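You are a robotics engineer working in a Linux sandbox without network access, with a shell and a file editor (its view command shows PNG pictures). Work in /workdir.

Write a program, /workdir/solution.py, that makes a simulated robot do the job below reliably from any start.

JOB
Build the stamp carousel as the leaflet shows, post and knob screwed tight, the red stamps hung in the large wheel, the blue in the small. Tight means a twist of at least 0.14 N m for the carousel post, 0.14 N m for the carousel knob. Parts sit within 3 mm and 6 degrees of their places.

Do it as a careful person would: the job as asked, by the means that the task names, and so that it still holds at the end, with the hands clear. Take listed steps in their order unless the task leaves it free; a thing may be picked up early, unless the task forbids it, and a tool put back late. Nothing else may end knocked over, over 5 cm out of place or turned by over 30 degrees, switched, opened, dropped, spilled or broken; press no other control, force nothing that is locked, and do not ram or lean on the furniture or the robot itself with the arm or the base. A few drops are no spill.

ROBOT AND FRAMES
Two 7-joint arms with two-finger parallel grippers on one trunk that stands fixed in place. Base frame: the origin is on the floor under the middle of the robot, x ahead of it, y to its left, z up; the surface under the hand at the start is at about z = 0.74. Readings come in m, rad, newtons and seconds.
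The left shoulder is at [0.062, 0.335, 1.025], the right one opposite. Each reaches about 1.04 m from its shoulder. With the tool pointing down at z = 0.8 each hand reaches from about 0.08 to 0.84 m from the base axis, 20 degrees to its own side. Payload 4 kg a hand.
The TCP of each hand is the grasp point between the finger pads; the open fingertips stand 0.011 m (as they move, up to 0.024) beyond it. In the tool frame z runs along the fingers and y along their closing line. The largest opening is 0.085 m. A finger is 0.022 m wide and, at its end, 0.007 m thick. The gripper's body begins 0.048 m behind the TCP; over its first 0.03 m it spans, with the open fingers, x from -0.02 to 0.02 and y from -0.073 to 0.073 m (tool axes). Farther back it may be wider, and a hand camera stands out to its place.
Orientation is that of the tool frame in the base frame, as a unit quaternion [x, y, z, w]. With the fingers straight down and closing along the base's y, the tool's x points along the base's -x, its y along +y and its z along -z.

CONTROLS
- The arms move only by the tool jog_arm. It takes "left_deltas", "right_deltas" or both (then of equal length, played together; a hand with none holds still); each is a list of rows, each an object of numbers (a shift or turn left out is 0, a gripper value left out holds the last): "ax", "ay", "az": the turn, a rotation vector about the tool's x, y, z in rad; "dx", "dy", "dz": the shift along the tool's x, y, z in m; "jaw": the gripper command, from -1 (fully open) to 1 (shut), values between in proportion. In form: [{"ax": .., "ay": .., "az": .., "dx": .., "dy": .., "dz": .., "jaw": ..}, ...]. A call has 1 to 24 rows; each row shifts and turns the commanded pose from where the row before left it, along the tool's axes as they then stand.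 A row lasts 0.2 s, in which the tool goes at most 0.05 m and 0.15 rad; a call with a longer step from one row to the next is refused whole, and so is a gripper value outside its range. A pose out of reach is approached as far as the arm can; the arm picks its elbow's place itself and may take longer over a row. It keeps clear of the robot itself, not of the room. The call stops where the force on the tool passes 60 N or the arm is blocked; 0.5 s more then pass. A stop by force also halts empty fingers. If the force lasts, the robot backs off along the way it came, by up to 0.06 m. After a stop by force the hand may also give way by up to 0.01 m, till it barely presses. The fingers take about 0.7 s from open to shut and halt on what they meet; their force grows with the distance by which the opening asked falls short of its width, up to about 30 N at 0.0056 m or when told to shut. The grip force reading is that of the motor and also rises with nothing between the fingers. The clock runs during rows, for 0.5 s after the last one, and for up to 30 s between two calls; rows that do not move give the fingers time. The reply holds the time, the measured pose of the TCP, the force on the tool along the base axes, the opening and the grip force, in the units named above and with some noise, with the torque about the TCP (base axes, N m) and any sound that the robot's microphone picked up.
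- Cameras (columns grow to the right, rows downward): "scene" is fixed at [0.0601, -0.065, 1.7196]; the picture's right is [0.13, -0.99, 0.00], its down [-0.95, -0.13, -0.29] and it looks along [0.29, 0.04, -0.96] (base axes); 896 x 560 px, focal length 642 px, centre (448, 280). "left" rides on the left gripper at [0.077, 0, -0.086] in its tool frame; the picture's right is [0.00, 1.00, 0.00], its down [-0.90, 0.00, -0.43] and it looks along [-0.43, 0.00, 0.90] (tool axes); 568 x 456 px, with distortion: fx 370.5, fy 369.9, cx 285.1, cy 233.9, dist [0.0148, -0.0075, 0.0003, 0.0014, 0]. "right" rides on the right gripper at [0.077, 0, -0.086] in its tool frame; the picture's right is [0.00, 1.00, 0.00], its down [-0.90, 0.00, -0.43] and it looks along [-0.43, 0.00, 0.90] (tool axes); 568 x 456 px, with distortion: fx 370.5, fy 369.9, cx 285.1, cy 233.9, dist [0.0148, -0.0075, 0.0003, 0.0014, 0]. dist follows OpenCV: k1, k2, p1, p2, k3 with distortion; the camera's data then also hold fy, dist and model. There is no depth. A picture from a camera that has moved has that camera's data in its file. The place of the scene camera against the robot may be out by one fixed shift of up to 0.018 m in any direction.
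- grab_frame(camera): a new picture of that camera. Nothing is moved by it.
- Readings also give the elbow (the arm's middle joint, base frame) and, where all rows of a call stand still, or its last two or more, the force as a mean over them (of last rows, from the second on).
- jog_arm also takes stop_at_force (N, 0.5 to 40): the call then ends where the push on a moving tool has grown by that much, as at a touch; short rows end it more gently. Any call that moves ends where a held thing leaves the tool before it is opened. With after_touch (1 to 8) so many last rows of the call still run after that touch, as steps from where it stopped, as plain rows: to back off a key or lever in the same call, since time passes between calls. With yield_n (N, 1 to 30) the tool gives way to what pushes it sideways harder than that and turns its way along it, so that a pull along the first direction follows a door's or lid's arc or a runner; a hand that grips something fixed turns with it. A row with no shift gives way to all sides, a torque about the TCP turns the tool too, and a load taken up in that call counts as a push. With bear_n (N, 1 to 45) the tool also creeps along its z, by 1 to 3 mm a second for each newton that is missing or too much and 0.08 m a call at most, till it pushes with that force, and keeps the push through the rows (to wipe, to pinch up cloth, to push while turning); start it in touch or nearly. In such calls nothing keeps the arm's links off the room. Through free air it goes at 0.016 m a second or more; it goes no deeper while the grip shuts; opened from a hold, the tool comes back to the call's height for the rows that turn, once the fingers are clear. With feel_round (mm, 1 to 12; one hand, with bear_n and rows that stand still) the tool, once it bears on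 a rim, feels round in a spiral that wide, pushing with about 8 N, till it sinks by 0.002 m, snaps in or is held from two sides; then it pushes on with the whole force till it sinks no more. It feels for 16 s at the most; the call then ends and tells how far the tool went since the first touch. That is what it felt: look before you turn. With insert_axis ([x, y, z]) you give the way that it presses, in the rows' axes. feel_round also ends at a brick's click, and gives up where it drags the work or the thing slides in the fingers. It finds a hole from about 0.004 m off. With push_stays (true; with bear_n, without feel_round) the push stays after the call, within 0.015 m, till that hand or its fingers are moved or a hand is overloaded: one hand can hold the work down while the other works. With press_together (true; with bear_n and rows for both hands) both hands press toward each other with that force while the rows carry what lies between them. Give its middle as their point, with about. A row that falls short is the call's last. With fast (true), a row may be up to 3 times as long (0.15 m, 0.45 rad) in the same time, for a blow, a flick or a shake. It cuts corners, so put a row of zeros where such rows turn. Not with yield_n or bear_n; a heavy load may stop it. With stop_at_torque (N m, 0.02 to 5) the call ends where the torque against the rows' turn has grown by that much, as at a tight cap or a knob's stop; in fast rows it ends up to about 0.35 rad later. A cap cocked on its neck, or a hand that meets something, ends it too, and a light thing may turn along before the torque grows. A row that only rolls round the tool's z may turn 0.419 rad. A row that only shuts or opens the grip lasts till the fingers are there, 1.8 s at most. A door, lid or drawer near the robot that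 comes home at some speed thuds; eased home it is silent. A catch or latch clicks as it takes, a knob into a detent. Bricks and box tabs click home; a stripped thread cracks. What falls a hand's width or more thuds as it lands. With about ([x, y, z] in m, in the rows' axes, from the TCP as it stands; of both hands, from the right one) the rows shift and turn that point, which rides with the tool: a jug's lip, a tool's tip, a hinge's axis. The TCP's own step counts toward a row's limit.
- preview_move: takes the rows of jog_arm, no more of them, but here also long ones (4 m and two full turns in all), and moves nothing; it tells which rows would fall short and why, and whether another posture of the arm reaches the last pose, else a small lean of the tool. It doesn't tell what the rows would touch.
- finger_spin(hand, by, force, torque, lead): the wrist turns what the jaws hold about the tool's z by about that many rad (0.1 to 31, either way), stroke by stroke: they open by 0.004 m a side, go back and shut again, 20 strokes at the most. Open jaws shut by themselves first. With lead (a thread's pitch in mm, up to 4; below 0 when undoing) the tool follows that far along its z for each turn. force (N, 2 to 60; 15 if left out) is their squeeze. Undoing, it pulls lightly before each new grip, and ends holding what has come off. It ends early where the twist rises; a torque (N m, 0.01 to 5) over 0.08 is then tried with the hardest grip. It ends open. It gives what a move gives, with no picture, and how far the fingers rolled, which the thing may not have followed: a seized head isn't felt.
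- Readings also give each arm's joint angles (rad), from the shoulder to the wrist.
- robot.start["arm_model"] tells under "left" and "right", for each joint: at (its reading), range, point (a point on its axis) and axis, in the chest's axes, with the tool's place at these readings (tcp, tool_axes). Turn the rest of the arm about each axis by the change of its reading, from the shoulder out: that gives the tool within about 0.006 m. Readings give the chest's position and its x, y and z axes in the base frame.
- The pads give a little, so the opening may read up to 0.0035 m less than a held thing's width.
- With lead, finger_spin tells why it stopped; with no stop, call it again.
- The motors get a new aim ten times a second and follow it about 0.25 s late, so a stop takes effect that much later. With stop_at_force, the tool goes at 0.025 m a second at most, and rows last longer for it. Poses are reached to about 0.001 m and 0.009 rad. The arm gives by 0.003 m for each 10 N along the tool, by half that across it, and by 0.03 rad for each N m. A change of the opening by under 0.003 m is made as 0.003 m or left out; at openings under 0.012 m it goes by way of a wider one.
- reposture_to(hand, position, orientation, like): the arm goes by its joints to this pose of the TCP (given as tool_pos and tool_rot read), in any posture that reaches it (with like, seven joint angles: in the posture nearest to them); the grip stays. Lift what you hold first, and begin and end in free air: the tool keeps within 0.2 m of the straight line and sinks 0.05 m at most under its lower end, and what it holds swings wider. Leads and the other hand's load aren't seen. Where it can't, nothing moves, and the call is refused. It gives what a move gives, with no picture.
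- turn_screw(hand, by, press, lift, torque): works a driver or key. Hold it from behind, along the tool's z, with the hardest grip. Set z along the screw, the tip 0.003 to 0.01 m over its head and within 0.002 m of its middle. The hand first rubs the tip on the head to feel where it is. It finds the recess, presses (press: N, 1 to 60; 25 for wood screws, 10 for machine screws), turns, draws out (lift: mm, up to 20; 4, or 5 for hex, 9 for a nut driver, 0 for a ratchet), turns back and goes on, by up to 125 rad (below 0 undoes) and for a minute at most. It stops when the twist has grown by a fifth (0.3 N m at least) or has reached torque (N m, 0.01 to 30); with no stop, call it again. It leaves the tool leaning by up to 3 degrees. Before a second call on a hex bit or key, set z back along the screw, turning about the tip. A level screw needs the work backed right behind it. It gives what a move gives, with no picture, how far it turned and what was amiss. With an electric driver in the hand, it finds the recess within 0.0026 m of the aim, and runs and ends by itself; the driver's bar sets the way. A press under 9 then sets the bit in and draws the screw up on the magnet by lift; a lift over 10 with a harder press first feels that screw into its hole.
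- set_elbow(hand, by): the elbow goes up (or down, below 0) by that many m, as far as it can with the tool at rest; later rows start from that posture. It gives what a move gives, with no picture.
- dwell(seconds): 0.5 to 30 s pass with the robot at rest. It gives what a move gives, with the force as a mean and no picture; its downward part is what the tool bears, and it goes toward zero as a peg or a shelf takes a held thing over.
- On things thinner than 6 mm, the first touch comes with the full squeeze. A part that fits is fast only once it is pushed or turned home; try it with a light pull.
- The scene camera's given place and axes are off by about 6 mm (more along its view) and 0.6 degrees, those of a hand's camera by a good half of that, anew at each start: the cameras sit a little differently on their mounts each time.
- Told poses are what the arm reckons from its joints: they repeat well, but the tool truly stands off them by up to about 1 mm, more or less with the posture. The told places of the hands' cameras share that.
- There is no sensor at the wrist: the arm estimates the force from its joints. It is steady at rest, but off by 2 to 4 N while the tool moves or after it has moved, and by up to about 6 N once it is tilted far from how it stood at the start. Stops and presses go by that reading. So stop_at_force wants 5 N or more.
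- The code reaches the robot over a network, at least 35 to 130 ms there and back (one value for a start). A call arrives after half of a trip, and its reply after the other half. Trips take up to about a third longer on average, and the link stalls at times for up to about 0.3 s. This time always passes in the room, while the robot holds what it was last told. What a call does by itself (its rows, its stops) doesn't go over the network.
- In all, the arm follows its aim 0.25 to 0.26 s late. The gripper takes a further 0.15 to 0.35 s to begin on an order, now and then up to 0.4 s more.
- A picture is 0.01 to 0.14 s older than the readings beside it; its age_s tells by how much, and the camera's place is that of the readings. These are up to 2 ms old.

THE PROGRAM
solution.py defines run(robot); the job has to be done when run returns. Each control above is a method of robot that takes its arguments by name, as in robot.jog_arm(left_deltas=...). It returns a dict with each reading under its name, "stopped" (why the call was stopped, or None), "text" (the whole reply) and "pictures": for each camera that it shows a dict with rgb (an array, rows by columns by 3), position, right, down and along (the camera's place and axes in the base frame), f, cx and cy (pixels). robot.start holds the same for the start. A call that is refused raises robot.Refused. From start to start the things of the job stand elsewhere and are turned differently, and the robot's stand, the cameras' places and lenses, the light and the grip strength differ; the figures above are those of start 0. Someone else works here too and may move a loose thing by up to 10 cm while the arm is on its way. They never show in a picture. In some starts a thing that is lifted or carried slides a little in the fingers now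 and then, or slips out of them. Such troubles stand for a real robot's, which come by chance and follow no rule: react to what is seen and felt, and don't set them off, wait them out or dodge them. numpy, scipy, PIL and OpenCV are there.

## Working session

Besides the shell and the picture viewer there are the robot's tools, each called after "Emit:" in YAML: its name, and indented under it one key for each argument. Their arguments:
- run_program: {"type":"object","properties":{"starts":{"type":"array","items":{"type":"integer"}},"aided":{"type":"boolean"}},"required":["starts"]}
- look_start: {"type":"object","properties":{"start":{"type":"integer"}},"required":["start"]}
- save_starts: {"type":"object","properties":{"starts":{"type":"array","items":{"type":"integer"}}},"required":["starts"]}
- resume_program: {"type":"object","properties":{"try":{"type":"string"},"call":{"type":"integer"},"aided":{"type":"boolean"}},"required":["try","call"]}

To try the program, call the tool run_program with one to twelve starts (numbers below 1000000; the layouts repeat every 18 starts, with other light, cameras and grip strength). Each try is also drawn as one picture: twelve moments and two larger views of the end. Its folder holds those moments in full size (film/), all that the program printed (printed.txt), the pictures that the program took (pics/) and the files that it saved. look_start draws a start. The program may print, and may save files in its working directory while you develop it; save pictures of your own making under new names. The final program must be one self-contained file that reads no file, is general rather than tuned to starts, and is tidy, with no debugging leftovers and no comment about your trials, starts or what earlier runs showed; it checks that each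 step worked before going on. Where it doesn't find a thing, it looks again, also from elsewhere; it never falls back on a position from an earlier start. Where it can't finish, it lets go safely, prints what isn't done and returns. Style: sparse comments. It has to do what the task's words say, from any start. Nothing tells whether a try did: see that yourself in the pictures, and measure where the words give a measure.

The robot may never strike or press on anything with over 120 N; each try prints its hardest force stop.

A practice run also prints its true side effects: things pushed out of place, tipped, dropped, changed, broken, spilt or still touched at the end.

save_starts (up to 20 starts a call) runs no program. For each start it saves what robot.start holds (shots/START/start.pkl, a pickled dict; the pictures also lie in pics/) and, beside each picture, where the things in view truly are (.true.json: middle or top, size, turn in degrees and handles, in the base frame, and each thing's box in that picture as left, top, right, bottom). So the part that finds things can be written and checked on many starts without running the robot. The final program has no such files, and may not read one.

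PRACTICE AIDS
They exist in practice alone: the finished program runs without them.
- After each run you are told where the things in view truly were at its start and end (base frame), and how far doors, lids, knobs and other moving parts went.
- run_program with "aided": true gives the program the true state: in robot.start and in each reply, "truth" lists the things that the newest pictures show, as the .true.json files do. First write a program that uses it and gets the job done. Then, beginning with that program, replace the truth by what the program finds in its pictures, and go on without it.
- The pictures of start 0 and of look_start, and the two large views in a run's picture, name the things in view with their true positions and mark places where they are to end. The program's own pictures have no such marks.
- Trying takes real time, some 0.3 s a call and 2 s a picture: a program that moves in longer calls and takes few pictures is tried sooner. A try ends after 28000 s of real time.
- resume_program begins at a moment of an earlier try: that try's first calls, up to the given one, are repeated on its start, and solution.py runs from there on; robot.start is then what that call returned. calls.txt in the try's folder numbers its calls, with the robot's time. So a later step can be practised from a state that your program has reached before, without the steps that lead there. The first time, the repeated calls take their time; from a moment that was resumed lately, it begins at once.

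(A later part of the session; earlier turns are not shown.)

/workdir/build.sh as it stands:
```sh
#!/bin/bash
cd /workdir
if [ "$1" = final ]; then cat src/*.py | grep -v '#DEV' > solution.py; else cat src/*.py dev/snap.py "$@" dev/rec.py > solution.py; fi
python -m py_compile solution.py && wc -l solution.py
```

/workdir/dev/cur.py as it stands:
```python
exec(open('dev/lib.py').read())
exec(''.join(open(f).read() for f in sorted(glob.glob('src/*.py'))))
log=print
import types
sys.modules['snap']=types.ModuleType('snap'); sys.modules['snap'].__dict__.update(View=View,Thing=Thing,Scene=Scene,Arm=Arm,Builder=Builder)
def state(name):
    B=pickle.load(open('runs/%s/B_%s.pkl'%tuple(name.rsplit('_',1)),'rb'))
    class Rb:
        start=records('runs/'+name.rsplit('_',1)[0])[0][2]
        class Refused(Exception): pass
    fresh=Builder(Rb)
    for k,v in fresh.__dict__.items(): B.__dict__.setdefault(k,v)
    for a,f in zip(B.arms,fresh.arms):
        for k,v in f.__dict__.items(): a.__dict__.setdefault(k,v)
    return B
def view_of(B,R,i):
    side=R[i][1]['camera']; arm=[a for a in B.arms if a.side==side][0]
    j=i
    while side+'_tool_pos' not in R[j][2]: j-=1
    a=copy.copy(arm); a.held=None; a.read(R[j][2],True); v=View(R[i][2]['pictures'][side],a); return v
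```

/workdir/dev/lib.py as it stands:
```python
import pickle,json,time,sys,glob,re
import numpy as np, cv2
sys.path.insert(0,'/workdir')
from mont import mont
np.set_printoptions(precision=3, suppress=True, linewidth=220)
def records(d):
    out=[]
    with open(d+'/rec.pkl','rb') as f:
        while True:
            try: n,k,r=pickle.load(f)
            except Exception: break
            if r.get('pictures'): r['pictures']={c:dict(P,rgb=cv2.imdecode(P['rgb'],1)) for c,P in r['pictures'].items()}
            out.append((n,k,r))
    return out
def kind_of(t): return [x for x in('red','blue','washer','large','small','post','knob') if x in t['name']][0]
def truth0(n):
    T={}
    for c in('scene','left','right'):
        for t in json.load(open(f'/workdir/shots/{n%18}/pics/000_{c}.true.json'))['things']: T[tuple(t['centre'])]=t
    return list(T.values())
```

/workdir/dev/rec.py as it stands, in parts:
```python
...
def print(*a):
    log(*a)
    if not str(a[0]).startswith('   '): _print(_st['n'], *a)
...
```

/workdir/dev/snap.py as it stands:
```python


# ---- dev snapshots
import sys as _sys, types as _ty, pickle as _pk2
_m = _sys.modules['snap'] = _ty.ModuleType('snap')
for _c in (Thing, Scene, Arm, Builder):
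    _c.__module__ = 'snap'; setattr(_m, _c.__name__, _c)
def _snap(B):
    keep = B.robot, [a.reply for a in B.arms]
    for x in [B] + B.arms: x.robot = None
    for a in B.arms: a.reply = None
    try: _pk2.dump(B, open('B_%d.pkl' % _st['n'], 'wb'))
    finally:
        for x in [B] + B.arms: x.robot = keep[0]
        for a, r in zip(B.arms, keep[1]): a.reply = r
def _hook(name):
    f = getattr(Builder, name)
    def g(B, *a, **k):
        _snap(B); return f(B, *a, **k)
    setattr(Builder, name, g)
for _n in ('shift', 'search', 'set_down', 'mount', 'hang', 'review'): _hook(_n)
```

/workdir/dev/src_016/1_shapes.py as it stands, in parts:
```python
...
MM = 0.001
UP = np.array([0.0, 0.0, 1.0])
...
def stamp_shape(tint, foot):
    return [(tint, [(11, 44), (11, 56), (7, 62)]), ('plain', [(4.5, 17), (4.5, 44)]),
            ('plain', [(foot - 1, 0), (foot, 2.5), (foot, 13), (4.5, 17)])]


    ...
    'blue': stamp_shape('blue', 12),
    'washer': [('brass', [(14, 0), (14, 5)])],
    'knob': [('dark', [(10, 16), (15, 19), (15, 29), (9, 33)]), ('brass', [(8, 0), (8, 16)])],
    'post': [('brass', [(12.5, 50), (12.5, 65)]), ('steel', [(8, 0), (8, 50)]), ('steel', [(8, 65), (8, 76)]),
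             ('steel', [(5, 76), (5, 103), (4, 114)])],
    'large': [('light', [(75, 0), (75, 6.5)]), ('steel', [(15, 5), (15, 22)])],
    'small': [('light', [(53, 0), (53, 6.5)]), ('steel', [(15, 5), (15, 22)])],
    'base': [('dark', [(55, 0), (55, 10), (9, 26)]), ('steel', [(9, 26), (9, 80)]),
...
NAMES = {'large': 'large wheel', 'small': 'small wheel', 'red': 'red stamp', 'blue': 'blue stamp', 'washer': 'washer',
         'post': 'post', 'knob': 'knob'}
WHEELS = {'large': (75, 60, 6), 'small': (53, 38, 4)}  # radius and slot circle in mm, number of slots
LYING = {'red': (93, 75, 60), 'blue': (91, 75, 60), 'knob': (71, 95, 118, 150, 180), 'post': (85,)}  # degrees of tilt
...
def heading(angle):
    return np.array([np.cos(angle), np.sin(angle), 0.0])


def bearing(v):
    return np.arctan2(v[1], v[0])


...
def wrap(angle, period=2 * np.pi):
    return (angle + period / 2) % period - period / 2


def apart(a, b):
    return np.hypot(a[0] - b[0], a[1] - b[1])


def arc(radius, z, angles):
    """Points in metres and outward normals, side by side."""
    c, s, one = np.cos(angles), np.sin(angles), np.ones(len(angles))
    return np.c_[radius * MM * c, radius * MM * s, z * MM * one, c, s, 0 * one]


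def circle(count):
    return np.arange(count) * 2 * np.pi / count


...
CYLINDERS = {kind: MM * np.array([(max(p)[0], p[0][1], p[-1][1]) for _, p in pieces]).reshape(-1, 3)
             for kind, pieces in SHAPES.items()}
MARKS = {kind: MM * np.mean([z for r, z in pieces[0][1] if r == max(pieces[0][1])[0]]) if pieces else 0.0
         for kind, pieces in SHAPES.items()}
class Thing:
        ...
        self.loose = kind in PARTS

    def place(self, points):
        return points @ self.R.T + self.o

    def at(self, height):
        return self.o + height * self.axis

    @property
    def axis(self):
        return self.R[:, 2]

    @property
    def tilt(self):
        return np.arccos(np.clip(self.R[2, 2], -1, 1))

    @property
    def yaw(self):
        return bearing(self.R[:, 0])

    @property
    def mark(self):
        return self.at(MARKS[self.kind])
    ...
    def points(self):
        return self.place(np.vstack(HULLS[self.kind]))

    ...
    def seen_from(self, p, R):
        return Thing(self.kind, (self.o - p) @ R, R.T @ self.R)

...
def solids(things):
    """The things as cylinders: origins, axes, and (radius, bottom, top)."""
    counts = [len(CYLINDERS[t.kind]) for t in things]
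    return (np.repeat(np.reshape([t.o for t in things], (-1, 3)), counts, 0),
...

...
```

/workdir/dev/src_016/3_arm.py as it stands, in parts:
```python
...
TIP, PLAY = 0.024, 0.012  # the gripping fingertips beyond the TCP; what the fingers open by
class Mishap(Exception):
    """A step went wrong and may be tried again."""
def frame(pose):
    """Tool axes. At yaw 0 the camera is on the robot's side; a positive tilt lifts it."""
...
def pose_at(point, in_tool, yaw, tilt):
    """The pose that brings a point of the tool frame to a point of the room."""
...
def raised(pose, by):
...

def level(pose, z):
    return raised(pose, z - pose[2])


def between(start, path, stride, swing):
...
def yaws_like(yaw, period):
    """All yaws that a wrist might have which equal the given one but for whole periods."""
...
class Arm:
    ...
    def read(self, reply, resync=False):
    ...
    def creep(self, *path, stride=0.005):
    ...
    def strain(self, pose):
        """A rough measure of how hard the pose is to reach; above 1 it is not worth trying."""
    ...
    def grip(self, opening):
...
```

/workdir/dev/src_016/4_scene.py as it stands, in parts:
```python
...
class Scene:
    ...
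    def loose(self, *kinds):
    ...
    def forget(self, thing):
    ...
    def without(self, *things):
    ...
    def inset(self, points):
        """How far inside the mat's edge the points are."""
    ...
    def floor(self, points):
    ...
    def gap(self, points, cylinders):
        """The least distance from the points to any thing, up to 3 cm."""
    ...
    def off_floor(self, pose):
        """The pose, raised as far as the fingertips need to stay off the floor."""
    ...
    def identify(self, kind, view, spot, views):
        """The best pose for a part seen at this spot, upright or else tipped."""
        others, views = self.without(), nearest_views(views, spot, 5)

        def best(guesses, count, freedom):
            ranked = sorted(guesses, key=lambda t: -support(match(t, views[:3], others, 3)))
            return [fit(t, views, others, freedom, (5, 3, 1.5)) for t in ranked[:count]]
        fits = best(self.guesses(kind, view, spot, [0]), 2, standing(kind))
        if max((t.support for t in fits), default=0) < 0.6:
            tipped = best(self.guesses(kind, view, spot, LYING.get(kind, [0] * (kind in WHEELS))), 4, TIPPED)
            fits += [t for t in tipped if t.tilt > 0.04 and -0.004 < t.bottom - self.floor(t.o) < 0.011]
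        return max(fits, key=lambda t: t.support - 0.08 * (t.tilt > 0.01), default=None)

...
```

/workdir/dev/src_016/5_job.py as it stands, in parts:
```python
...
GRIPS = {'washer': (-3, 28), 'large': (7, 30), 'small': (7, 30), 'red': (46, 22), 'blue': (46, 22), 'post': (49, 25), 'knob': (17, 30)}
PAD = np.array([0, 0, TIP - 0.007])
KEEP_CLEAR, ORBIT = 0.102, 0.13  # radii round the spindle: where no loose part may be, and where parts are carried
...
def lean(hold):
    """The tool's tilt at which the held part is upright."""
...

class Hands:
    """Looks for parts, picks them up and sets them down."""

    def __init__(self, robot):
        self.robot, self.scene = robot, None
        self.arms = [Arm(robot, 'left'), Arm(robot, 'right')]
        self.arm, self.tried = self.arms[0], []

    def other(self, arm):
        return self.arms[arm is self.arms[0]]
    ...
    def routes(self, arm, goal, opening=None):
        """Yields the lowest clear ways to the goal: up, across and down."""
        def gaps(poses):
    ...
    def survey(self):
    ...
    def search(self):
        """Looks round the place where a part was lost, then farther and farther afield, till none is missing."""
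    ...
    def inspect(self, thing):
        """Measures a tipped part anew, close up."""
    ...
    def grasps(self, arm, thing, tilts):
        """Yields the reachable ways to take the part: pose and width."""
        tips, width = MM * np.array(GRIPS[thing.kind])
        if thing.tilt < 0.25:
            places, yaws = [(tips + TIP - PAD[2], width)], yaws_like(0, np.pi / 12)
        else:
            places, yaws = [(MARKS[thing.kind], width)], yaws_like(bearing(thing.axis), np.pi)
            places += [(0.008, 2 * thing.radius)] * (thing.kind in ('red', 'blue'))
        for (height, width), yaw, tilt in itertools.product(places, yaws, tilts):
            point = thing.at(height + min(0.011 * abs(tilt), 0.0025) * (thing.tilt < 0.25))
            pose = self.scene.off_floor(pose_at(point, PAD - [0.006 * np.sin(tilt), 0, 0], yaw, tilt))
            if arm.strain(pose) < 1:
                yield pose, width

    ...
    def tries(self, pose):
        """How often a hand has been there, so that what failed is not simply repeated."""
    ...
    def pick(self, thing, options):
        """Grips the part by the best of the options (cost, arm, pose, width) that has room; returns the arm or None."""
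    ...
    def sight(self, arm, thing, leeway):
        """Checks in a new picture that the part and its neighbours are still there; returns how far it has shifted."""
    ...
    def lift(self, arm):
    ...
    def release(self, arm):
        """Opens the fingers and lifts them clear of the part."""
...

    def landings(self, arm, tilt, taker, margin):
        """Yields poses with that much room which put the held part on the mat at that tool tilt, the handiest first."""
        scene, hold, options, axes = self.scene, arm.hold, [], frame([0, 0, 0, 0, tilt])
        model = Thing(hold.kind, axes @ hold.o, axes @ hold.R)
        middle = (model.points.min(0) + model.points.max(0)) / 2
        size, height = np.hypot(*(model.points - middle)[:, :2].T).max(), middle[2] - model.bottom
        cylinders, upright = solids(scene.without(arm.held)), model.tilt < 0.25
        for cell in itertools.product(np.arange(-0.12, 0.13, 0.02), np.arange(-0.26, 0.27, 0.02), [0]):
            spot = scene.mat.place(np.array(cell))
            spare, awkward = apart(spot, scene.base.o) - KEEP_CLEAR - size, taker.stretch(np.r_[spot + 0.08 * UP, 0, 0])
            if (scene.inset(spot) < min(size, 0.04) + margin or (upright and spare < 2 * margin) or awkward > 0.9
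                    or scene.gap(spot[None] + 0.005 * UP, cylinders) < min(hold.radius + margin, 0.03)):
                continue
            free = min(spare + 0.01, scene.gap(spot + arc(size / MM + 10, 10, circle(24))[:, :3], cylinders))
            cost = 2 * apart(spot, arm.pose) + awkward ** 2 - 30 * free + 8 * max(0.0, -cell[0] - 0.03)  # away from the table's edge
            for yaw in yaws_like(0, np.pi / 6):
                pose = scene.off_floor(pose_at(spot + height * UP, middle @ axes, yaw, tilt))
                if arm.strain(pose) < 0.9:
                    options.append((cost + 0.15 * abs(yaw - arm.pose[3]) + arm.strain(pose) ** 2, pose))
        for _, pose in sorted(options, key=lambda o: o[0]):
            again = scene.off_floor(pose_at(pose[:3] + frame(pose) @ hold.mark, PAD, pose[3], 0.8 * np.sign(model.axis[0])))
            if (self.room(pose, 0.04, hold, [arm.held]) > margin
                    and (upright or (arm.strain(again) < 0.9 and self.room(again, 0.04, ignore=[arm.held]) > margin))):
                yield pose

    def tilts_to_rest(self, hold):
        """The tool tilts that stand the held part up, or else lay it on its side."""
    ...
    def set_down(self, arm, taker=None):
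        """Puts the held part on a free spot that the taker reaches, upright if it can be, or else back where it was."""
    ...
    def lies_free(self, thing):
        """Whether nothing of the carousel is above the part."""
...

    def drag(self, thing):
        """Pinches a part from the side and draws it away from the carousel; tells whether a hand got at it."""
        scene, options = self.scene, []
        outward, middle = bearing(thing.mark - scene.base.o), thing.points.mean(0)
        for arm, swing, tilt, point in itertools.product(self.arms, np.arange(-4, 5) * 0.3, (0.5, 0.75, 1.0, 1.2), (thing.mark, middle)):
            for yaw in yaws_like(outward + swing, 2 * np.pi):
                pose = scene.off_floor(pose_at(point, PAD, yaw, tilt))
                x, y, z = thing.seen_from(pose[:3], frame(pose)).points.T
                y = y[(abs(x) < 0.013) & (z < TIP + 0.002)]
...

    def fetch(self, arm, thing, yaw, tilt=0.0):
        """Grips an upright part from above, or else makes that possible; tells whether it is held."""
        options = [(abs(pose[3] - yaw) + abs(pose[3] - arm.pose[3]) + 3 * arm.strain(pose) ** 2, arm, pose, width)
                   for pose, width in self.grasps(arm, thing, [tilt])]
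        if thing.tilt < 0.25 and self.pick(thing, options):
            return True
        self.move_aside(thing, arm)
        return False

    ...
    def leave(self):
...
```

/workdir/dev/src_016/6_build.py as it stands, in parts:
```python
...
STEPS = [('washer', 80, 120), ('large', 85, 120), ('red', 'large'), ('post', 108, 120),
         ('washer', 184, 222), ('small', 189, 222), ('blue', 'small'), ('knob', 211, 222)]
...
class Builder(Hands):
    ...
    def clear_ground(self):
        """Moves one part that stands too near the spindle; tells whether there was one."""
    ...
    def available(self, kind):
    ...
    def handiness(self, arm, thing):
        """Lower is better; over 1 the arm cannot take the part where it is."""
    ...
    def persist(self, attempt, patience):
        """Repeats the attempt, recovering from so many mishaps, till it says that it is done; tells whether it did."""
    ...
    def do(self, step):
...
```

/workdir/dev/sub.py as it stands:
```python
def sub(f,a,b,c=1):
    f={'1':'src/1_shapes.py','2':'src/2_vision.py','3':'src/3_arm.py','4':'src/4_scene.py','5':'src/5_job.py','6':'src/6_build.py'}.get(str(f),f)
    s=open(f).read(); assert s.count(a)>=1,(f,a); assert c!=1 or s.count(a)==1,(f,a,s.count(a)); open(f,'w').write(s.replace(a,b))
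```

```bash
cd /workdir && cat dev/sub.py && python - <<'E'
exec(open('dev/sub.py').read())
sub(1,"('plain', [(4.5, 17), (4.5, 44)]),\n","('plain', [(4.5, 17), (4.5, 30), (4.5, 44)]),\n")
sub(1,"('steel', [(8, 0), (8, 50)])","('steel', [(8, 0), (8, 25), (8, 50)])")
sub(4,"LYING.get(kind, [0] * (kind in WHEELS))","LYING.get(kind, [0])")
sub(1,'''    @property
    def yaw(self):
''','''    @property
    def lying(self):
        return self.kind in LYING and self.tilt > 0.25

    @property
    def yaw(self):
''')
sub(5,'''        """Yields the reachable ways to take the part: pose and width."""
        tips, width = MM * np.array(GRIPS[thing.kind])
        if thing.tilt < 0.25:
            places, yaws = [(tips + TIP - PAD[2], width)], yaws_like(0, np.pi / 12)
        else:
            places, yaws = [(MARKS[thing.kind], width)], yaws_like(bearing(thing.axis), np.pi)
            places += [(0.008, 2 * thing.radius)] * (thing.kind in ('red', 'blue'))
        for (height, width), yaw, tilt in itertools.product(places, yaws, tilts):
            point = thing.at(height + min(0.011 * abs(tilt), 0.0025) * (thing.tilt < 0.25))
            pose = self.scene.off_floor(pose_at(point, PAD - [0.006 * np.sin(tilt), 0, 0], yaw, tilt))
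''','''        """Yields the reachable ways to take the part: pose and width. Unless it is lying, the tilts count from its axis."""
        tips, width = MM * np.array(GRIPS[thing.kind])
        if thing.lying:
            places, yaws = [(MARKS[thing.kind], width)], yaws_like(bearing(thing.axis), np.pi)
            places += [(0.008, 2 * thing.radius)] * (thing.kind in ('red', 'blue'))
        else:
            places = [(tips + TIP - PAD[2], width)]
            yaws = [yaw for yaw in yaws_like(0, np.pi / 12) if abs(thing.axis @ heading(yaw + np.pi / 2)) < 0.15]
        for (height, width), yaw, tilt in itertools.product(places, yaws, tilts):
            rise, slant = (0, 0) if thing.lying else (min(0.011 * abs(tilt), 0.0025), np.arcsin(thing.axis @ heading(yaw)))
            pose = self.scene.off_floor(pose_at(thing.at(height + rise), PAD - [0.006 * np.sin(tilt), 0, 0], yaw, tilt + slant))
''')
s=open('src/5_job.py').read()
a=s.index('    def drag(self, thing):'); b=s.index('    def fetch(self')
s=s[:a]+'''    def pinches(self, arm, thing):
        """Yields the reachable ways to get the fingers either side of a part, however it lies: pose and opening."""
        heights, yaws = CYLINDERS[thing.kind][:, 1:].mean(1), yaws_like(bearing(thing.axis), np.pi / 8)
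        for height, yaw, tilt in itertools.product(heights, yaws, (0, -0.4, 0.4, 0.7, 1.0, 1.2)):
            pad = [-0.009 * np.sign(tilt), 0, TIP - 0.002] if thing.kind == 'washer' else PAD  # a thin part needs the lowest corner
            pose = self.scene.off_floor(pose_at(thing.at(height), pad, yaw, tilt))
            x, y, z = thing.seen_from(pose[:3], frame(pose)).points.T
            y = y[(abs(x) < 0.013) & (z < TIP + 0.002)]
            if len(y) > 5 and np.ptp(y) < 0.075 and arm.strain(pose) < 1:
                yield pose + np.r_[frame(pose)[:, 1] * (y.min() + y.max()) / 2, 0, 0], np.ptp(y) + 0.007

    def way_out(self, thing, pose, opening):
        """The best clear path, if any, that takes a pinched part into the open: up a little, across, down, and the hand away."""
        scene, hold, cylinders = self.scene, thing.seen_from(pose[:3], frame(pose)), solids(self.scene.without(thing))
        middle, size = footprint(thing)
        spots = [middle + length * heading(angle) for length in (0.04, 0.07, 0.1) for angle in circle(12)]
        spots.sort(key=lambda p: apart(p, middle) - 6 * self.openness(p, size, cylinders) - 3 * min(scene.inset(p), 0.04))
        for spot, up in itertools.product(spots[:12], (0.003, 0.025)):
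            end = pose + np.r_[spot - middle + (scene.floor(spot) - scene.floor(middle)) * UP, 0, 0]
            path = [raised(pose, up), level(end, pose[2] + up), end, backed(end, 0.07)]
            if all(gap > MM for gap in scene.gaps(between(path[0], path[1:], 0.008, 1), opening, hold, [thing], -0.004)):
                return np.array(path)
        return None

    def drag(self, thing):
        """Pinches a part wherever there is room and draws it into the open; tells whether a hand got at it."""
        options = []
        for arm in self.arms:
            for pose, opening in self.pinches(arm, thing):
                room = self.room(pose, opening, ignore=[thing], way=-frame(pose)[:, 2])
                skew = abs(wrap(pose[3] - bearing(thing.axis), np.pi / 2)) * thing.lying
                if room > MM:
                    options.append((abs(pose[4]) + skew + arm.strain(pose) + self.tries(pose) - 200 * min(room, 0.006), arm, pose, opening))
        for _, arm, pose, opening in sorted(options, key=lambda o: o[0])[:30]:
            path = self.way_out(thing, pose, opening)
            if path is not None and self.travel(arm, backed(pose, 0.07), then=[pose, *path], opening=opening):
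                log('drag', thing.kind, arm.side, pose, opening, path[1] - pose) #DEV
                self.tried.append(pose)
                shift = self.sight(arm, thing, 0.007) if self.lies_free(thing) else 0
                if arm.creep(arm.pose + shift, pose + shift):
                    arm.grip(0)
                    arm.creep(*path[:2] + shift)
                    arm.creep(level(arm.pose, path[2][2]))
                    arm.grip(opening + 0.003)
                    thing.o = thing.o + (arm.pose - pose)[:3]
                arm.creep(backed(arm.pose, 0.07))
                self.scene.forget(thing)
                self.search()
                return True
        return False

    def shift(self, thing, taker=None):
        """Moves a part to a free spot, upright or at least so that it can be stood up next; tells whether a hand got at it."""
        thing = self.inspect(thing) if thing.tilt > 0.25 else thing
        tilts = np.arange(-5, 6) * 0.2 if thing.lying else (0,) if thing.kind == 'washer' else (0, 0.3, -0.3, 0.6, -0.6)
        options = []
        for arm in self.arms if self.lies_free(thing) else []:
            for pose, width in self.grasps(arm, thing, tilts):
                hold = thing.seen_from(pose[:3], frame(pose))
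                rests = self.tilts_to_rest(hold)
                by_mark = np.linalg.norm(hold.mark - PAD) < 0.02 or not thing.lying
                if rests and (by_mark or rests[0] != lean(hold)):
                    cost = 2 * max(abs(pose[4]), abs(rests[0])) + 3 * (rests[0] != lean(hold)) + arm.strain(pose) ** 2
                    options.append((cost + 0.1 * abs(pose[3] - arm.pose[3]) + 0.3 * (arm is not self.arm), arm, pose, width))
        arm = self.pick(thing, options)
        if arm is None:
            return self.drag(thing)
        self.lift(arm)
        self.set_down(arm, taker)
        return True

    def move_aside(self, thing, taker=None):
        """Moves the part, or else one that hems it in."""
        near = sorted((t for t in self.scene.loose() if apart(t.mark, thing.mark) < 0.1), key=lambda t: apart(t.mark, thing.mark))
        if not any(self.shift(t, taker) for t in near if t in self.scene.things):
            raise Mishap('no hand can get at the %s' % NAMES[thing.kind])

'''+s[b:]
open('src/5_job.py','w').write(s)
sub(5,'''    def landings(self, arm, tilt, taker, margin):
''','''    def openness(self, spot, size, cylinders):
        """The room round a part of that size at the spot."""
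        ring = np.r_[spot[:2], self.scene.floor(spot)] + arc(size / MM + 10, 10, circle(24))[:, :3]
        return min(apart(spot, self.scene.base.o) - KEEP_CLEAR - size + 0.01, self.scene.gap(ring, cylinders))

    def landings(self, arm, tilt, taker, margin):
''')
sub(5,'''        middle = (model.points.min(0) + model.points.max(0)) / 2
        size, height = np.hypot(*(model.points - middle)[:, :2].T).max(), middle[2] - model.bottom
        cylinders, upright = solids(scene.without(arm.held)), model.tilt < 0.25
''','''        middle, size = footprint(model)
        height, cylinders, upright = middle[2] - model.bottom, solids(scene.without(arm.held)), model.tilt < 0.25
''')
sub(5,'''            free = min(spare + 0.01, scene.gap(spot + arc(size / MM + 10, 10, circle(24))[:, :3], cylinders))
            cost = 2 * apart(spot, arm.pose) + awkward ** 2 - 30 * free + 8 * max(0.0, -cell[0] - 0.03)  # away from the table's edge
''','''            cost = 2 * apart(spot, arm.pose) + awkward ** 2 - 30 * self.openness(spot, size, cylinders)
            cost += 8 * max(0.0, -cell[0] - 0.03)  # away from the table's edge
''')
sub(5,'''class Hands:
''','''def footprint(thing):
    """Its middle, and how far from that it reaches sideways."""
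    middle = (thing.points.min(0) + thing.points.max(0)) / 2
    return middle, np.hypot(*(thing.points - middle)[:, :2].T).max()


class Hands:
''')
sub(3,'''def level(pose, z):
''','''def backed(pose, by):
    return pose - np.r_[by * frame(pose)[:, 2], 0, 0]


def level(pose, z):
''')
E
cat > dev/t_drag.py <<'E'
exec(open('dev/cur.py').read())
class Stop(Exception): pass
def plan(B,thing):
    t0=time.time()
    B.inspect=lambda t:t
    def travel(arm,goal,then=(),opening=None):
        a=copy.copy(arm); a.pose=a.home
        ok=next(B.routes(a,goal,opening),None) is not None
        print('  travel',arm.side,goal,'route',ok,'opening',opening, 'n then',len(then)); 
        if ok:
            for p in then: print('      ',p)
            print('      room', B.room(then[0],opening,ignore=[thing],way=-frame(then[0])[:,2])); raise Stop
        return False
    B.travel=travel
    try: print('  ->',B.shift(thing))
    except Stop: pass
    print('  %.1fs'%(time.time()-t0))
if __name__=='__main__':
    B=state('016_start15_426'); t=[t for t in B.scene.loose('red')][0]; print('red',t.o,t.axis); plan(B,t)
    B=state('016_start15_374'); t=[t for t in B.scene.loose('red') if t.tilt>1][0]; print('red',t.o,t.axis); plan(B,t)
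    B=state('016_start3_951'); t=[t for t in B.scene.loose('blue')][0]; print('blue',t.o,t.axis); plan(B,t)
    B=state('016_start11_349'); t=[t for t in B.scene.loose('washer')][0]; print('washer',t.o,t.axis); plan(B,t)
    B=state('016_start11_313'); t=[t for t in B.scene.loose('washer')][0]; print('washer',t.o,t.axis); plan(B,t)
    B=state('016_start3_597'); t=[t for t in B.scene.loose('small')][0]; print('small',t.o,t.axis); plan(B,t)
E
python dev/t_drag.py
```

```text
def sub(f,a,b,c=1):
    f={'1':'src/1_shapes.py','2':'src/2_vision.py','3':'src/3_arm.py','4':'src/4_scene.py','5':'src/5_job.py','6':'src/6_build.py'}.get(str(f),f)
    s=open(f).read(); assert s.count(a)>=1,(f,a); assert c!=1 or s.count(a)==1,(f,a,s.count(a)); open(f,'w').write(s.replace(a,b))
red [ 0.408 -0.21   0.765] [-0.236  0.969 -0.072]
  travel right [ 0.392 -0.192  0.842 -4.866 -0.4  ] route True opening 0.031900548115460614 n then 5
       [ 0.396 -0.165  0.777 -4.866 -0.4  ]
       [ 0.396 -0.165  0.802 -4.866 -0.4  ]
       [ 0.309 -0.215  0.802 -4.866 -0.4  ]
       [ 0.309 -0.215  0.777 -4.866 -0.4  ]
       [ 0.305 -0.242  0.842 -4.866 -0.4  ]
      room 0.00249974231667818
  6.8s
red [ 0.404 -0.18   0.765] [-0.305  0.95  -0.076]
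  -> False
  21.3s
blue [ 0.704 -0.025  0.75 ] [ 0.312  0.95  -0.002]
  travel right [ 0.671  0.     0.832 -3.067  0.4  ] route True opening 0.07116395998224163 n then 5
       [ 0.699  0.003  0.768 -3.067  0.4  ]
       [ 0.699  0.003  0.771 -3.067  0.4  ]
       [ 0.664 -0.017  0.771 -3.067  0.4  ]
       [ 0.664 -0.017  0.768 -3.067  0.4  ]
       [ 0.637 -0.02   0.832 -3.067  0.4  ]
      room 0.0060361059134343325
  4.7s
washer [ 0.453 -0.118  0.749] [0. 0. 1.]
  travel right [ 0.453 -0.118  0.844 -2.356  0.   ] route True opening 0.034983676626252874 n then 5
       [ 0.453 -0.118  0.774 -2.356  0.   ]
       [ 0.453 -0.118  0.799 -2.356  0.   ]
       [ 0.488 -0.138  0.799 -2.356  0.   ]
       [ 0.488 -0.138  0.774 -2.356  0.   ]
       [ 0.488 -0.138  0.844 -2.356  0.   ]
      room 0.0011537825810914518
  3.0s
washer [ 0.442 -0.117  0.749] [0. 0. 1.]
  travel right [ 0.431 -0.143  0.841 -1.963  0.4  ] route True opening 0.03499591885913982 n then 5
       [ 0.441 -0.117  0.777 -1.963  0.4  ]
       [ 0.441 -0.117  0.802 -1.963  0.4  ]
       [ 0.381 -0.082  0.802 -1.963  0.4  ]
       [ 0.381 -0.082  0.777 -1.963  0.4  ]
       [ 0.37  -0.108  0.841 -1.963  0.4  ]
      room 0.006100548282838083
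  2.6s
small [ 0.526 -0.071  0.764] [0.005 0.262 0.965]
  travel right [ 0.526 -0.066  0.843 -1.571  0.035] route True opening 0.041999999999999996 n then 1
       [ 0.526 -0.066  0.797 -1.571  0.035]
      room 0.01080940563717532
  2.2s
```

```bash
cd /workdir && python - <<'E'
exec(open('dev/sub.py').read())
sub(1,"'washer': [('brass', [(14, 0), (14, 5)])]","'washer': [('brass', [(6, 0), (14, 0), (14, 5)])]")
sub(1,"[(75, 0), (75, 6.5)]","[(35, 0), (55, 0), (75, 0), (75, 6.5)]")
sub(1,"[(53, 0), (53, 6.5)]","[(35, 0), (53, 0), (53, 6.5)]")
E
cat > /tmp/a.py <<'E'
__name__='x'
exec(open('dev/t_drag.py').read())
B=state('016_start15_374'); thing=[t for t in B.scene.loose('red') if t.tilt>1][0]
for t in B.scene.things:
    if apart(t.o,thing.o)<0.1: print(t.kind,t.o, B.scene.gap(thing.points,solids([t])))
opts=[]
for arm in B.arms:
    for pose,op in B.pinches(arm,thing):
        room=B.room(pose,op,ignore=[thing],way=-frame(pose)[:,2])
        if room>MM: opts.append((room,arm.side,pose,op))
print(len(opts))
for o in sorted(opts,key=lambda o:-o[0])[:6]: print(o)
_,_,pose,op=max(opts,key=lambda o:o[0])
hold=thing.seen_from(pose[:3],frame(pose))
print(np.array(list(B.scene.gaps([raised(pose,u) for u in np.arange(0,0.04,0.004)],op,hold,[thing],-0.004))))
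E
python /tmp/a.py
```

```text
red [ 0.421 -0.1    0.795] 0.03
blue [ 0.404 -0.234  0.749] 0.03
blue [ 0.31  -0.155  0.749] 0.03
washer [ 0.377 -0.185  0.757] 0.0
peg [ 0.377 -0.185  0.749] 0.004253233910662265
peg [ 0.438 -0.185  0.749] 0.014184485838186675
red [ 0.404 -0.18   0.765] 0.0
20
(np.float64(0.006004595203573738), 'right', array([ 0.396, -0.157,  0.778, -4.795, -0.4  ]), np.float64(0.04193121052927474))
(np.float64(0.006004595203573687), 'left', array([ 0.396, -0.157,  0.778,  1.488, -0.4  ]), np.float64(0.04193121052927473))
(np.float64(0.006004595203573687), 'left', array([ 0.396, -0.157,  0.778,  4.63 ,  0.4  ]), np.float64(0.041931210529274746))
(np.float64(0.006004595203573687), 'right', array([ 0.396, -0.157,  0.778, -1.653,  0.4  ]), np.float64(0.041931210529274746))
(np.float64(0.004124286862278447), 'left', array([ 0.388, -0.137,  0.777,  4.237,  0.4  ]), np.float64(0.03770294345886264))
(np.float64(0.004124286862278423), 'left', array([ 0.388, -0.137,  0.777,  1.096, -0.4  ]), np.float64(0.03770294345886263))
[0.    0.    0.003 0.005 0.008 0.012 0.015 0.019 0.02  0.02 ]
```

```bash
cd /workdir && cat >> /tmp/a.py <<'E'
scene=B.scene; cylinders=solids(scene.without(thing)); middle,size=footprint(thing); opening=op
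spots = [middle + length * heading(angle) for length in (0.04, 0.07, 0.1) for angle in circle(12)]
cost=lambda p: apart(p, middle) - 6 * B.openness(p, size, cylinders) - 3 * min(scene.inset(p), 0.04)
spots.sort(key=cost)
for spot in spots:
    up=0.025
    end = pose + np.r_[spot - middle + (scene.floor(spot) - scene.floor(middle)) * UP, 0, 0]
    path = [raised(pose, up), level(end, pose[2] + up), end, backed(end, 0.07)]
    g=np.array(list(scene.gaps(between(path[0], path[1:], 0.008, 1), opening, hold, [thing], -0.004)))
    print(spot[:2], round(cost(spot),3), round(B.openness(spot,size,cylinders),3), g.min().round(4), g.argmin(), len(g))
E
python /tmp/a.py | tail -36
```

```text
[ 0.296 -0.151] -0.123 0.017 0.0 5 26
[ 0.396 -0.251] -0.089 0.011 0.0 5 26
[ 0.376 -0.186] -0.081 0.0 0.0 8 19
[ 0.356 -0.151] -0.08 0.0 0.0 4 18
[ 0.361 -0.171] -0.08 0.0 0.0 6 18
[ 0.396 -0.191] -0.08 0.0 0.0 8 19
[ 0.416 -0.186] -0.08 0.0 0.0 8 19
[ 0.431 -0.171] -0.08 0.0 0.0 6 19
[ 0.326 -0.151] -0.074 0.004 0.0 5 22
[ 0.335 -0.186] -0.05 0.0 0.0 11 22
[ 0.361 -0.212] -0.05 0.0 0.0 5 22
[ 0.396 -0.221] -0.05 0.0 0.0 5 22
[ 0.431 -0.212] -0.05 0.0 0.0 6 22
[ 0.457 -0.186] -0.05 0.0 0.0 6 22
[ 0.346 -0.238] -0.035 0.003 0.0 6 26
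[ 0.446 -0.238] -0.02 0.0 0.0 6 26
[ 0.483 -0.201] -0.02 0.0 0.0 6 26
[ 0.309 -0.101] -0.02 0.0 0.0 3 26
[ 0.309 -0.201] -0.02 0.0 0.0008 9 26
[ 0.496 -0.151] -0.02 0.0 0.0 5 26
[ 0.466 -0.151] -0.012 -0.006 0.0 5 22
[ 0.436 -0.151] 0.001 -0.014 0.0 6 18
[ 0.335 -0.116] 0.007 -0.01 0.0 3 22
[ 0.361 -0.131] 0.013 -0.016 0.0 3 18
[ 0.431 -0.131] 0.124 -0.034 0.0 3 18
[ 0.376 -0.116] 0.135 -0.036 0.0 7 18
[ 0.457 -0.116] 0.203 -0.042 0.0 3 22
[ 0.416 -0.116] 0.212 -0.049 0.0 4 19
[ 0.396 -0.111] 0.217 -0.049 0.0 4 19
[ 0.483 -0.101] 0.22 -0.04 0.0 3 26
[ 0.361 -0.09 ] 0.224 -0.046 0.0 6 22
[ 0.346 -0.064] 0.249 -0.045 0.0 6 26
[ 0.431 -0.09 ] 0.396 -0.074 0.0 3 22
[ 0.396 -0.081] 0.408 -0.076 0.0 4 22
[ 0.446 -0.064] 0.531 -0.092 0.0 3 26
[ 0.396 -0.051] 0.559 -0.096 0.0 4 26
```

```bash
cd /workdir && python - <<'E'
exec(open('dev/sub.py').read())
sub(5,"for length in (0.04, 0.07, 0.1) for angle in circle(12)]","for length in np.arange(0.04, 0.2, 0.03) for angle in circle(16)]")
sub(5,"itertools.product(spots[:12], (0.003, 0.025))","itertools.product(spots[:12], (0.003, 0.025, 0.075))")
sub(5,'''            if all(gap > MM for gap in scene.gaps(between(path[0], path[1:], 0.008, 1), opening, hold, [thing], -0.004)):
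''','''            poses = between(raised(pose, min(up, 0.025)), path[up < 0.03:], 0.008, 1)  # at first it may touch its neighbours
            if all(gap > MM for gap in scene.gaps(poses, opening, hold, [thing], -0.004)):
''')
sub(5,"into the open: up a little, across, down, and the hand away.","into the open: up, across, down, and the hand away.")
E
python dev/t_drag.py
```

```text
red [ 0.408 -0.21   0.765] [-0.236  0.969 -0.072]
  travel right [ 0.408 -0.176  0.848 -2.51   0.   ] route True opening 0.07189480420888852 n then 5
       [ 0.408 -0.176  0.778 -2.51   0.   ]
       [ 0.408 -0.176  0.853 -2.51   0.   ]
       [ 0.338 -0.246  0.853 -2.51   0.   ]
       [ 0.338 -0.246  0.778 -2.51   0.   ]
       [ 0.338 -0.246  0.848 -2.51   0.   ]
      room 0.003094677026114573
  5.4s
red [ 0.404 -0.18   0.765] [-0.305  0.95  -0.076]
  travel left [ 0.394 -0.151  0.849  1.881  0.   ] route True opening 0.02390996231146744 n then 5
       [ 0.394 -0.151  0.779  1.881  0.   ]
       [ 0.394 -0.151  0.804  1.881  0.   ]
       [ 0.302 -0.243  0.804  1.881  0.   ]
       [ 0.302 -0.243  0.779  1.881  0.   ]
       [ 0.302 -0.243  0.849  1.881  0.   ]
      room 0.0017608793113115945
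  5.6s
blue [ 0.704 -0.025  0.75 ] [ 0.312  0.95  -0.002]
  travel right [ 0.671  0.     0.832 -3.067  0.4  ] route True opening 0.07116395998224163 n then 5
       [ 0.699  0.003  0.768 -3.067  0.4  ]
       [ 0.699  0.003  0.793 -3.067  0.4  ]
       [ 0.626 -0.173  0.793 -3.067  0.4  ]
       [ 0.626 -0.173  0.777 -3.067  0.4  ]
       [ 0.599 -0.175  0.841 -3.067  0.4  ]
      room 0.0060361059134343325
  5.0s
washer [ 0.453 -0.118  0.749] [0. 0. 1.]
  travel right [ 0.453 -0.146  0.841 -1.571  0.4  ] route True opening 0.03500000000000001 n then 5
       [ 0.453 -0.119  0.777 -1.571  0.4  ]
       [ 0.453 -0.119  0.802 -1.571  0.4  ]
       [ 0.388 -0.092  0.802 -1.571  0.4  ]
       [ 0.388 -0.092  0.777 -1.571  0.4  ]
       [ 0.388 -0.119  0.841 -1.571  0.4  ]
      room 0.003293059487178022
  6.5s
washer [ 0.442 -0.117  0.749] [0. 0. 1.]
  travel right [ 0.431 -0.143  0.841 -1.963  0.4  ] route True opening 0.03499591885913982 n then 5
       [ 0.441 -0.117  0.777 -1.963  0.4  ]
       [ 0.441 -0.117  0.802 -1.963  0.4  ]
       [ 0.377 -0.091  0.802 -1.963  0.4  ]
       [ 0.377 -0.091  0.777 -1.963  0.4  ]
       [ 0.366 -0.116  0.841 -1.963  0.4  ]
      room 0.006100548282838083
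  2.6s
small [ 0.526 -0.071  0.764] [0.005 0.262 0.965]
  travel right [ 0.526 -0.066  0.843 -1.571  0.035] route True opening 0.041999999999999996 n then 1
       [ 0.526 -0.066  0.797 -1.571  0.035]
      room 0.01080940563717532
  1.9s
```

```bash
cd /workdir && ls dev; grep -l -i "resume\|B_" dev/*.py; sed -n 1,12p runs/016_start11/calls.txt; sed -n 345,352p runs/016_start11/calls.txt; ls runs/016_start11 | grep -v B_
```

```text
B_012_start9_41.pkl
cur.py
e1.py
e2.py
e3.py
e4.py
fake.py
inject.py
lib.py
meas.py
mk_wheelset.py
pic.py
rec.py
replay.py
res.pkl
s1.py
snap.py
src_014
src_016
st.py
st010a.pkl
st010b.pkl
sub.py
t_cal.py
t_det.py
t_drag.py
t_hold.py
t_hold2.py
t_leaf.py
t_route.py
t_spots.py
t_stale.py
t_tipped.py
t_vivid.py
t_wheel.py
t_wheel2.py
tr.py
upto.py
v0.py
v010.py
v012.py
v013.py
wheelset.pkl
x_kin.py
x_knob.py
x_lib.py
x_lib2.py
dev/cur.py
dev/fake.py
dev/mk_wheelset.py
dev/rec.py
dev/snap.py
dev/t_cal.py
dev/t_det.py
dev/t_leaf.py
dev/t_stale.py
dev/t_vivid.py
dev/upto.py
dev/v010.py
dev/v012.py
dev/v013.py
dev/x_knob.py
dev/x_lib.py
dev/x_lib2.py
1 4.2 s jog_arm
2 6.0 s jog_arm
3 6.1 s grab_frame
4 6.3 s preview_move
5 9.3 s jog_arm
6 9.3 s grab_frame
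7 9.4 s preview_move
8 11.4 s jog_arm
9 11.5 s grab_frame
10 11.6 s preview_move
11 13.6 s jog_arm
12 13.6 s grab_frame
345 619.0 s grab_frame
346 619.1 s preview_move
347 620.7 s jog_arm
348 620.8 s grab_frame
349 628.2 s jog_arm
350 628.3 s preview_move
351 631.1 s jog_arm
352 631.2 s grab_frame
calls.txt
film
film.png
log.txt
pics
printed.txt
rec.pkl
solution.py
```

```bash
cd /workdir && cat > dev/scen.py <<'E'


# ---- dev: puts parts in awkward places on purpose
def run(robot):
    B = Builder(robot); B.survey(); S = B.scene
    rng = np.random.default_rng(int(S.base.o[0] * 1e7) + int(S.base.o[1] * 1e7 + 1e7))
    def grab(kind, near):
        for _ in range(4):
            arm = min(B.arms, key=lambda a: np.linalg.norm(near - a.shoulder))
            thing = min(B.available(kind), key=lambda t: B.handiness(arm, t) + t.tilt)
            if B.fetch(arm, thing, bearing(thing.o - arm.shoulder) + arm.sign * 1.6):
                B.lift(arm); return arm
        raise Mishap('no grab')
    def put(arm, point, yaw, extra):
        for y in sorted(yaws_like(yaw, np.pi), key=lambda y: abs(y - arm.pose[3])):
            pose = pose_at(point, arm.hold.o, y, lean(arm.hold) + extra * np.cos(y - yaw))
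            if arm.strain(pose) < 1 and B.travel(arm, raised(pose, 0.05), then=[pose]): break
        else: raise Mishap('no put')
        arm.creep(pose); thing = arm.held; print('PUT', thing.kind, thing.o)
        B.release(arm); S.forget(thing); B.search()
        for t in S.loose(thing.kind): log('   now', t.kind, t.o, round(np.degrees(t.tilt)))
    def tidy():
        print('TIDY', B.persist(B.stand_up, 3), B.persist(lambda: not B.clear_ground(), 3), [(t.kind, round(t.tilt, 2)) for t in S.loose() if t.tilt > 0.05], S.complete)
    def W():
        peg = min((t for t in S.things if t.kind == 'peg'), key=lambda t: apart(t.o, S.loose('washer')[0].o))
        arm = grab('washer', peg.o); a = bearing(S.base.o - peg.o)
        put(arm, peg.o + 0.026 * heading(a + rng.uniform(-0.7, 0.7)) + 0.012 * UP, a + np.pi / 2, 0)
        pinches = B.pinches
        for tilt in (0.4, 0.7, 1.0):
            B.pinches = lambda arm, thing: (o for o in pinches(arm, thing) if abs(abs(o[0][4]) - tilt) < 0.01)
            before = S.loose('washer')[0].o; ok = B.drag(S.loose('washer')[0])
            print('WASHER', tilt, ok, before, [t.o for t in S.loose('washer')])
        del B.pinches
    def L():
        p, R = S.leaflet
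        point = p + R @ np.array([-0.022, 0, 0]); point = point + R[:, 1] * np.clip((S.base.o - point) @ R[:, 1] + rng.choice([-0.13, 0.13]), -0.17, 0.17)
        put(grab('red', point), point + 0.012 * UP, np.pi / 2 + rng.uniform(-0.3, 0.3), 0.6)
    def P():
        peg = [t for t in S.things if t.kind == 'peg'][0]; a = bearing(peg.o - S.base.o)
        put(grab('small', peg.o), peg.o + 0.03 * heading(a) + 0.024 * UP, a + np.pi / 2, 0)
    def U(kind):
        a = np.pi / 2 + rng.uniform(-0.6, 0.6); point = S.base.o + 0.085 * heading(a) + 0.012 * UP
        put(grab(kind, point), point, a, 0.6)
    for s in STEPS[:2]: B.do(s)
    for name, f in (('W', W), ('L', L), ('P', P), ('U blue', lambda: U('blue')), ('U washer', lambda: U('washer')), ('U knob', lambda: U('knob'))):
        print('SCENARIO', name)
        B.persist(lambda: f() or True, 0)
        tidy()
    B.leave()
E
./build.sh dev/scen.py
```

```text
1705 solution.py
```

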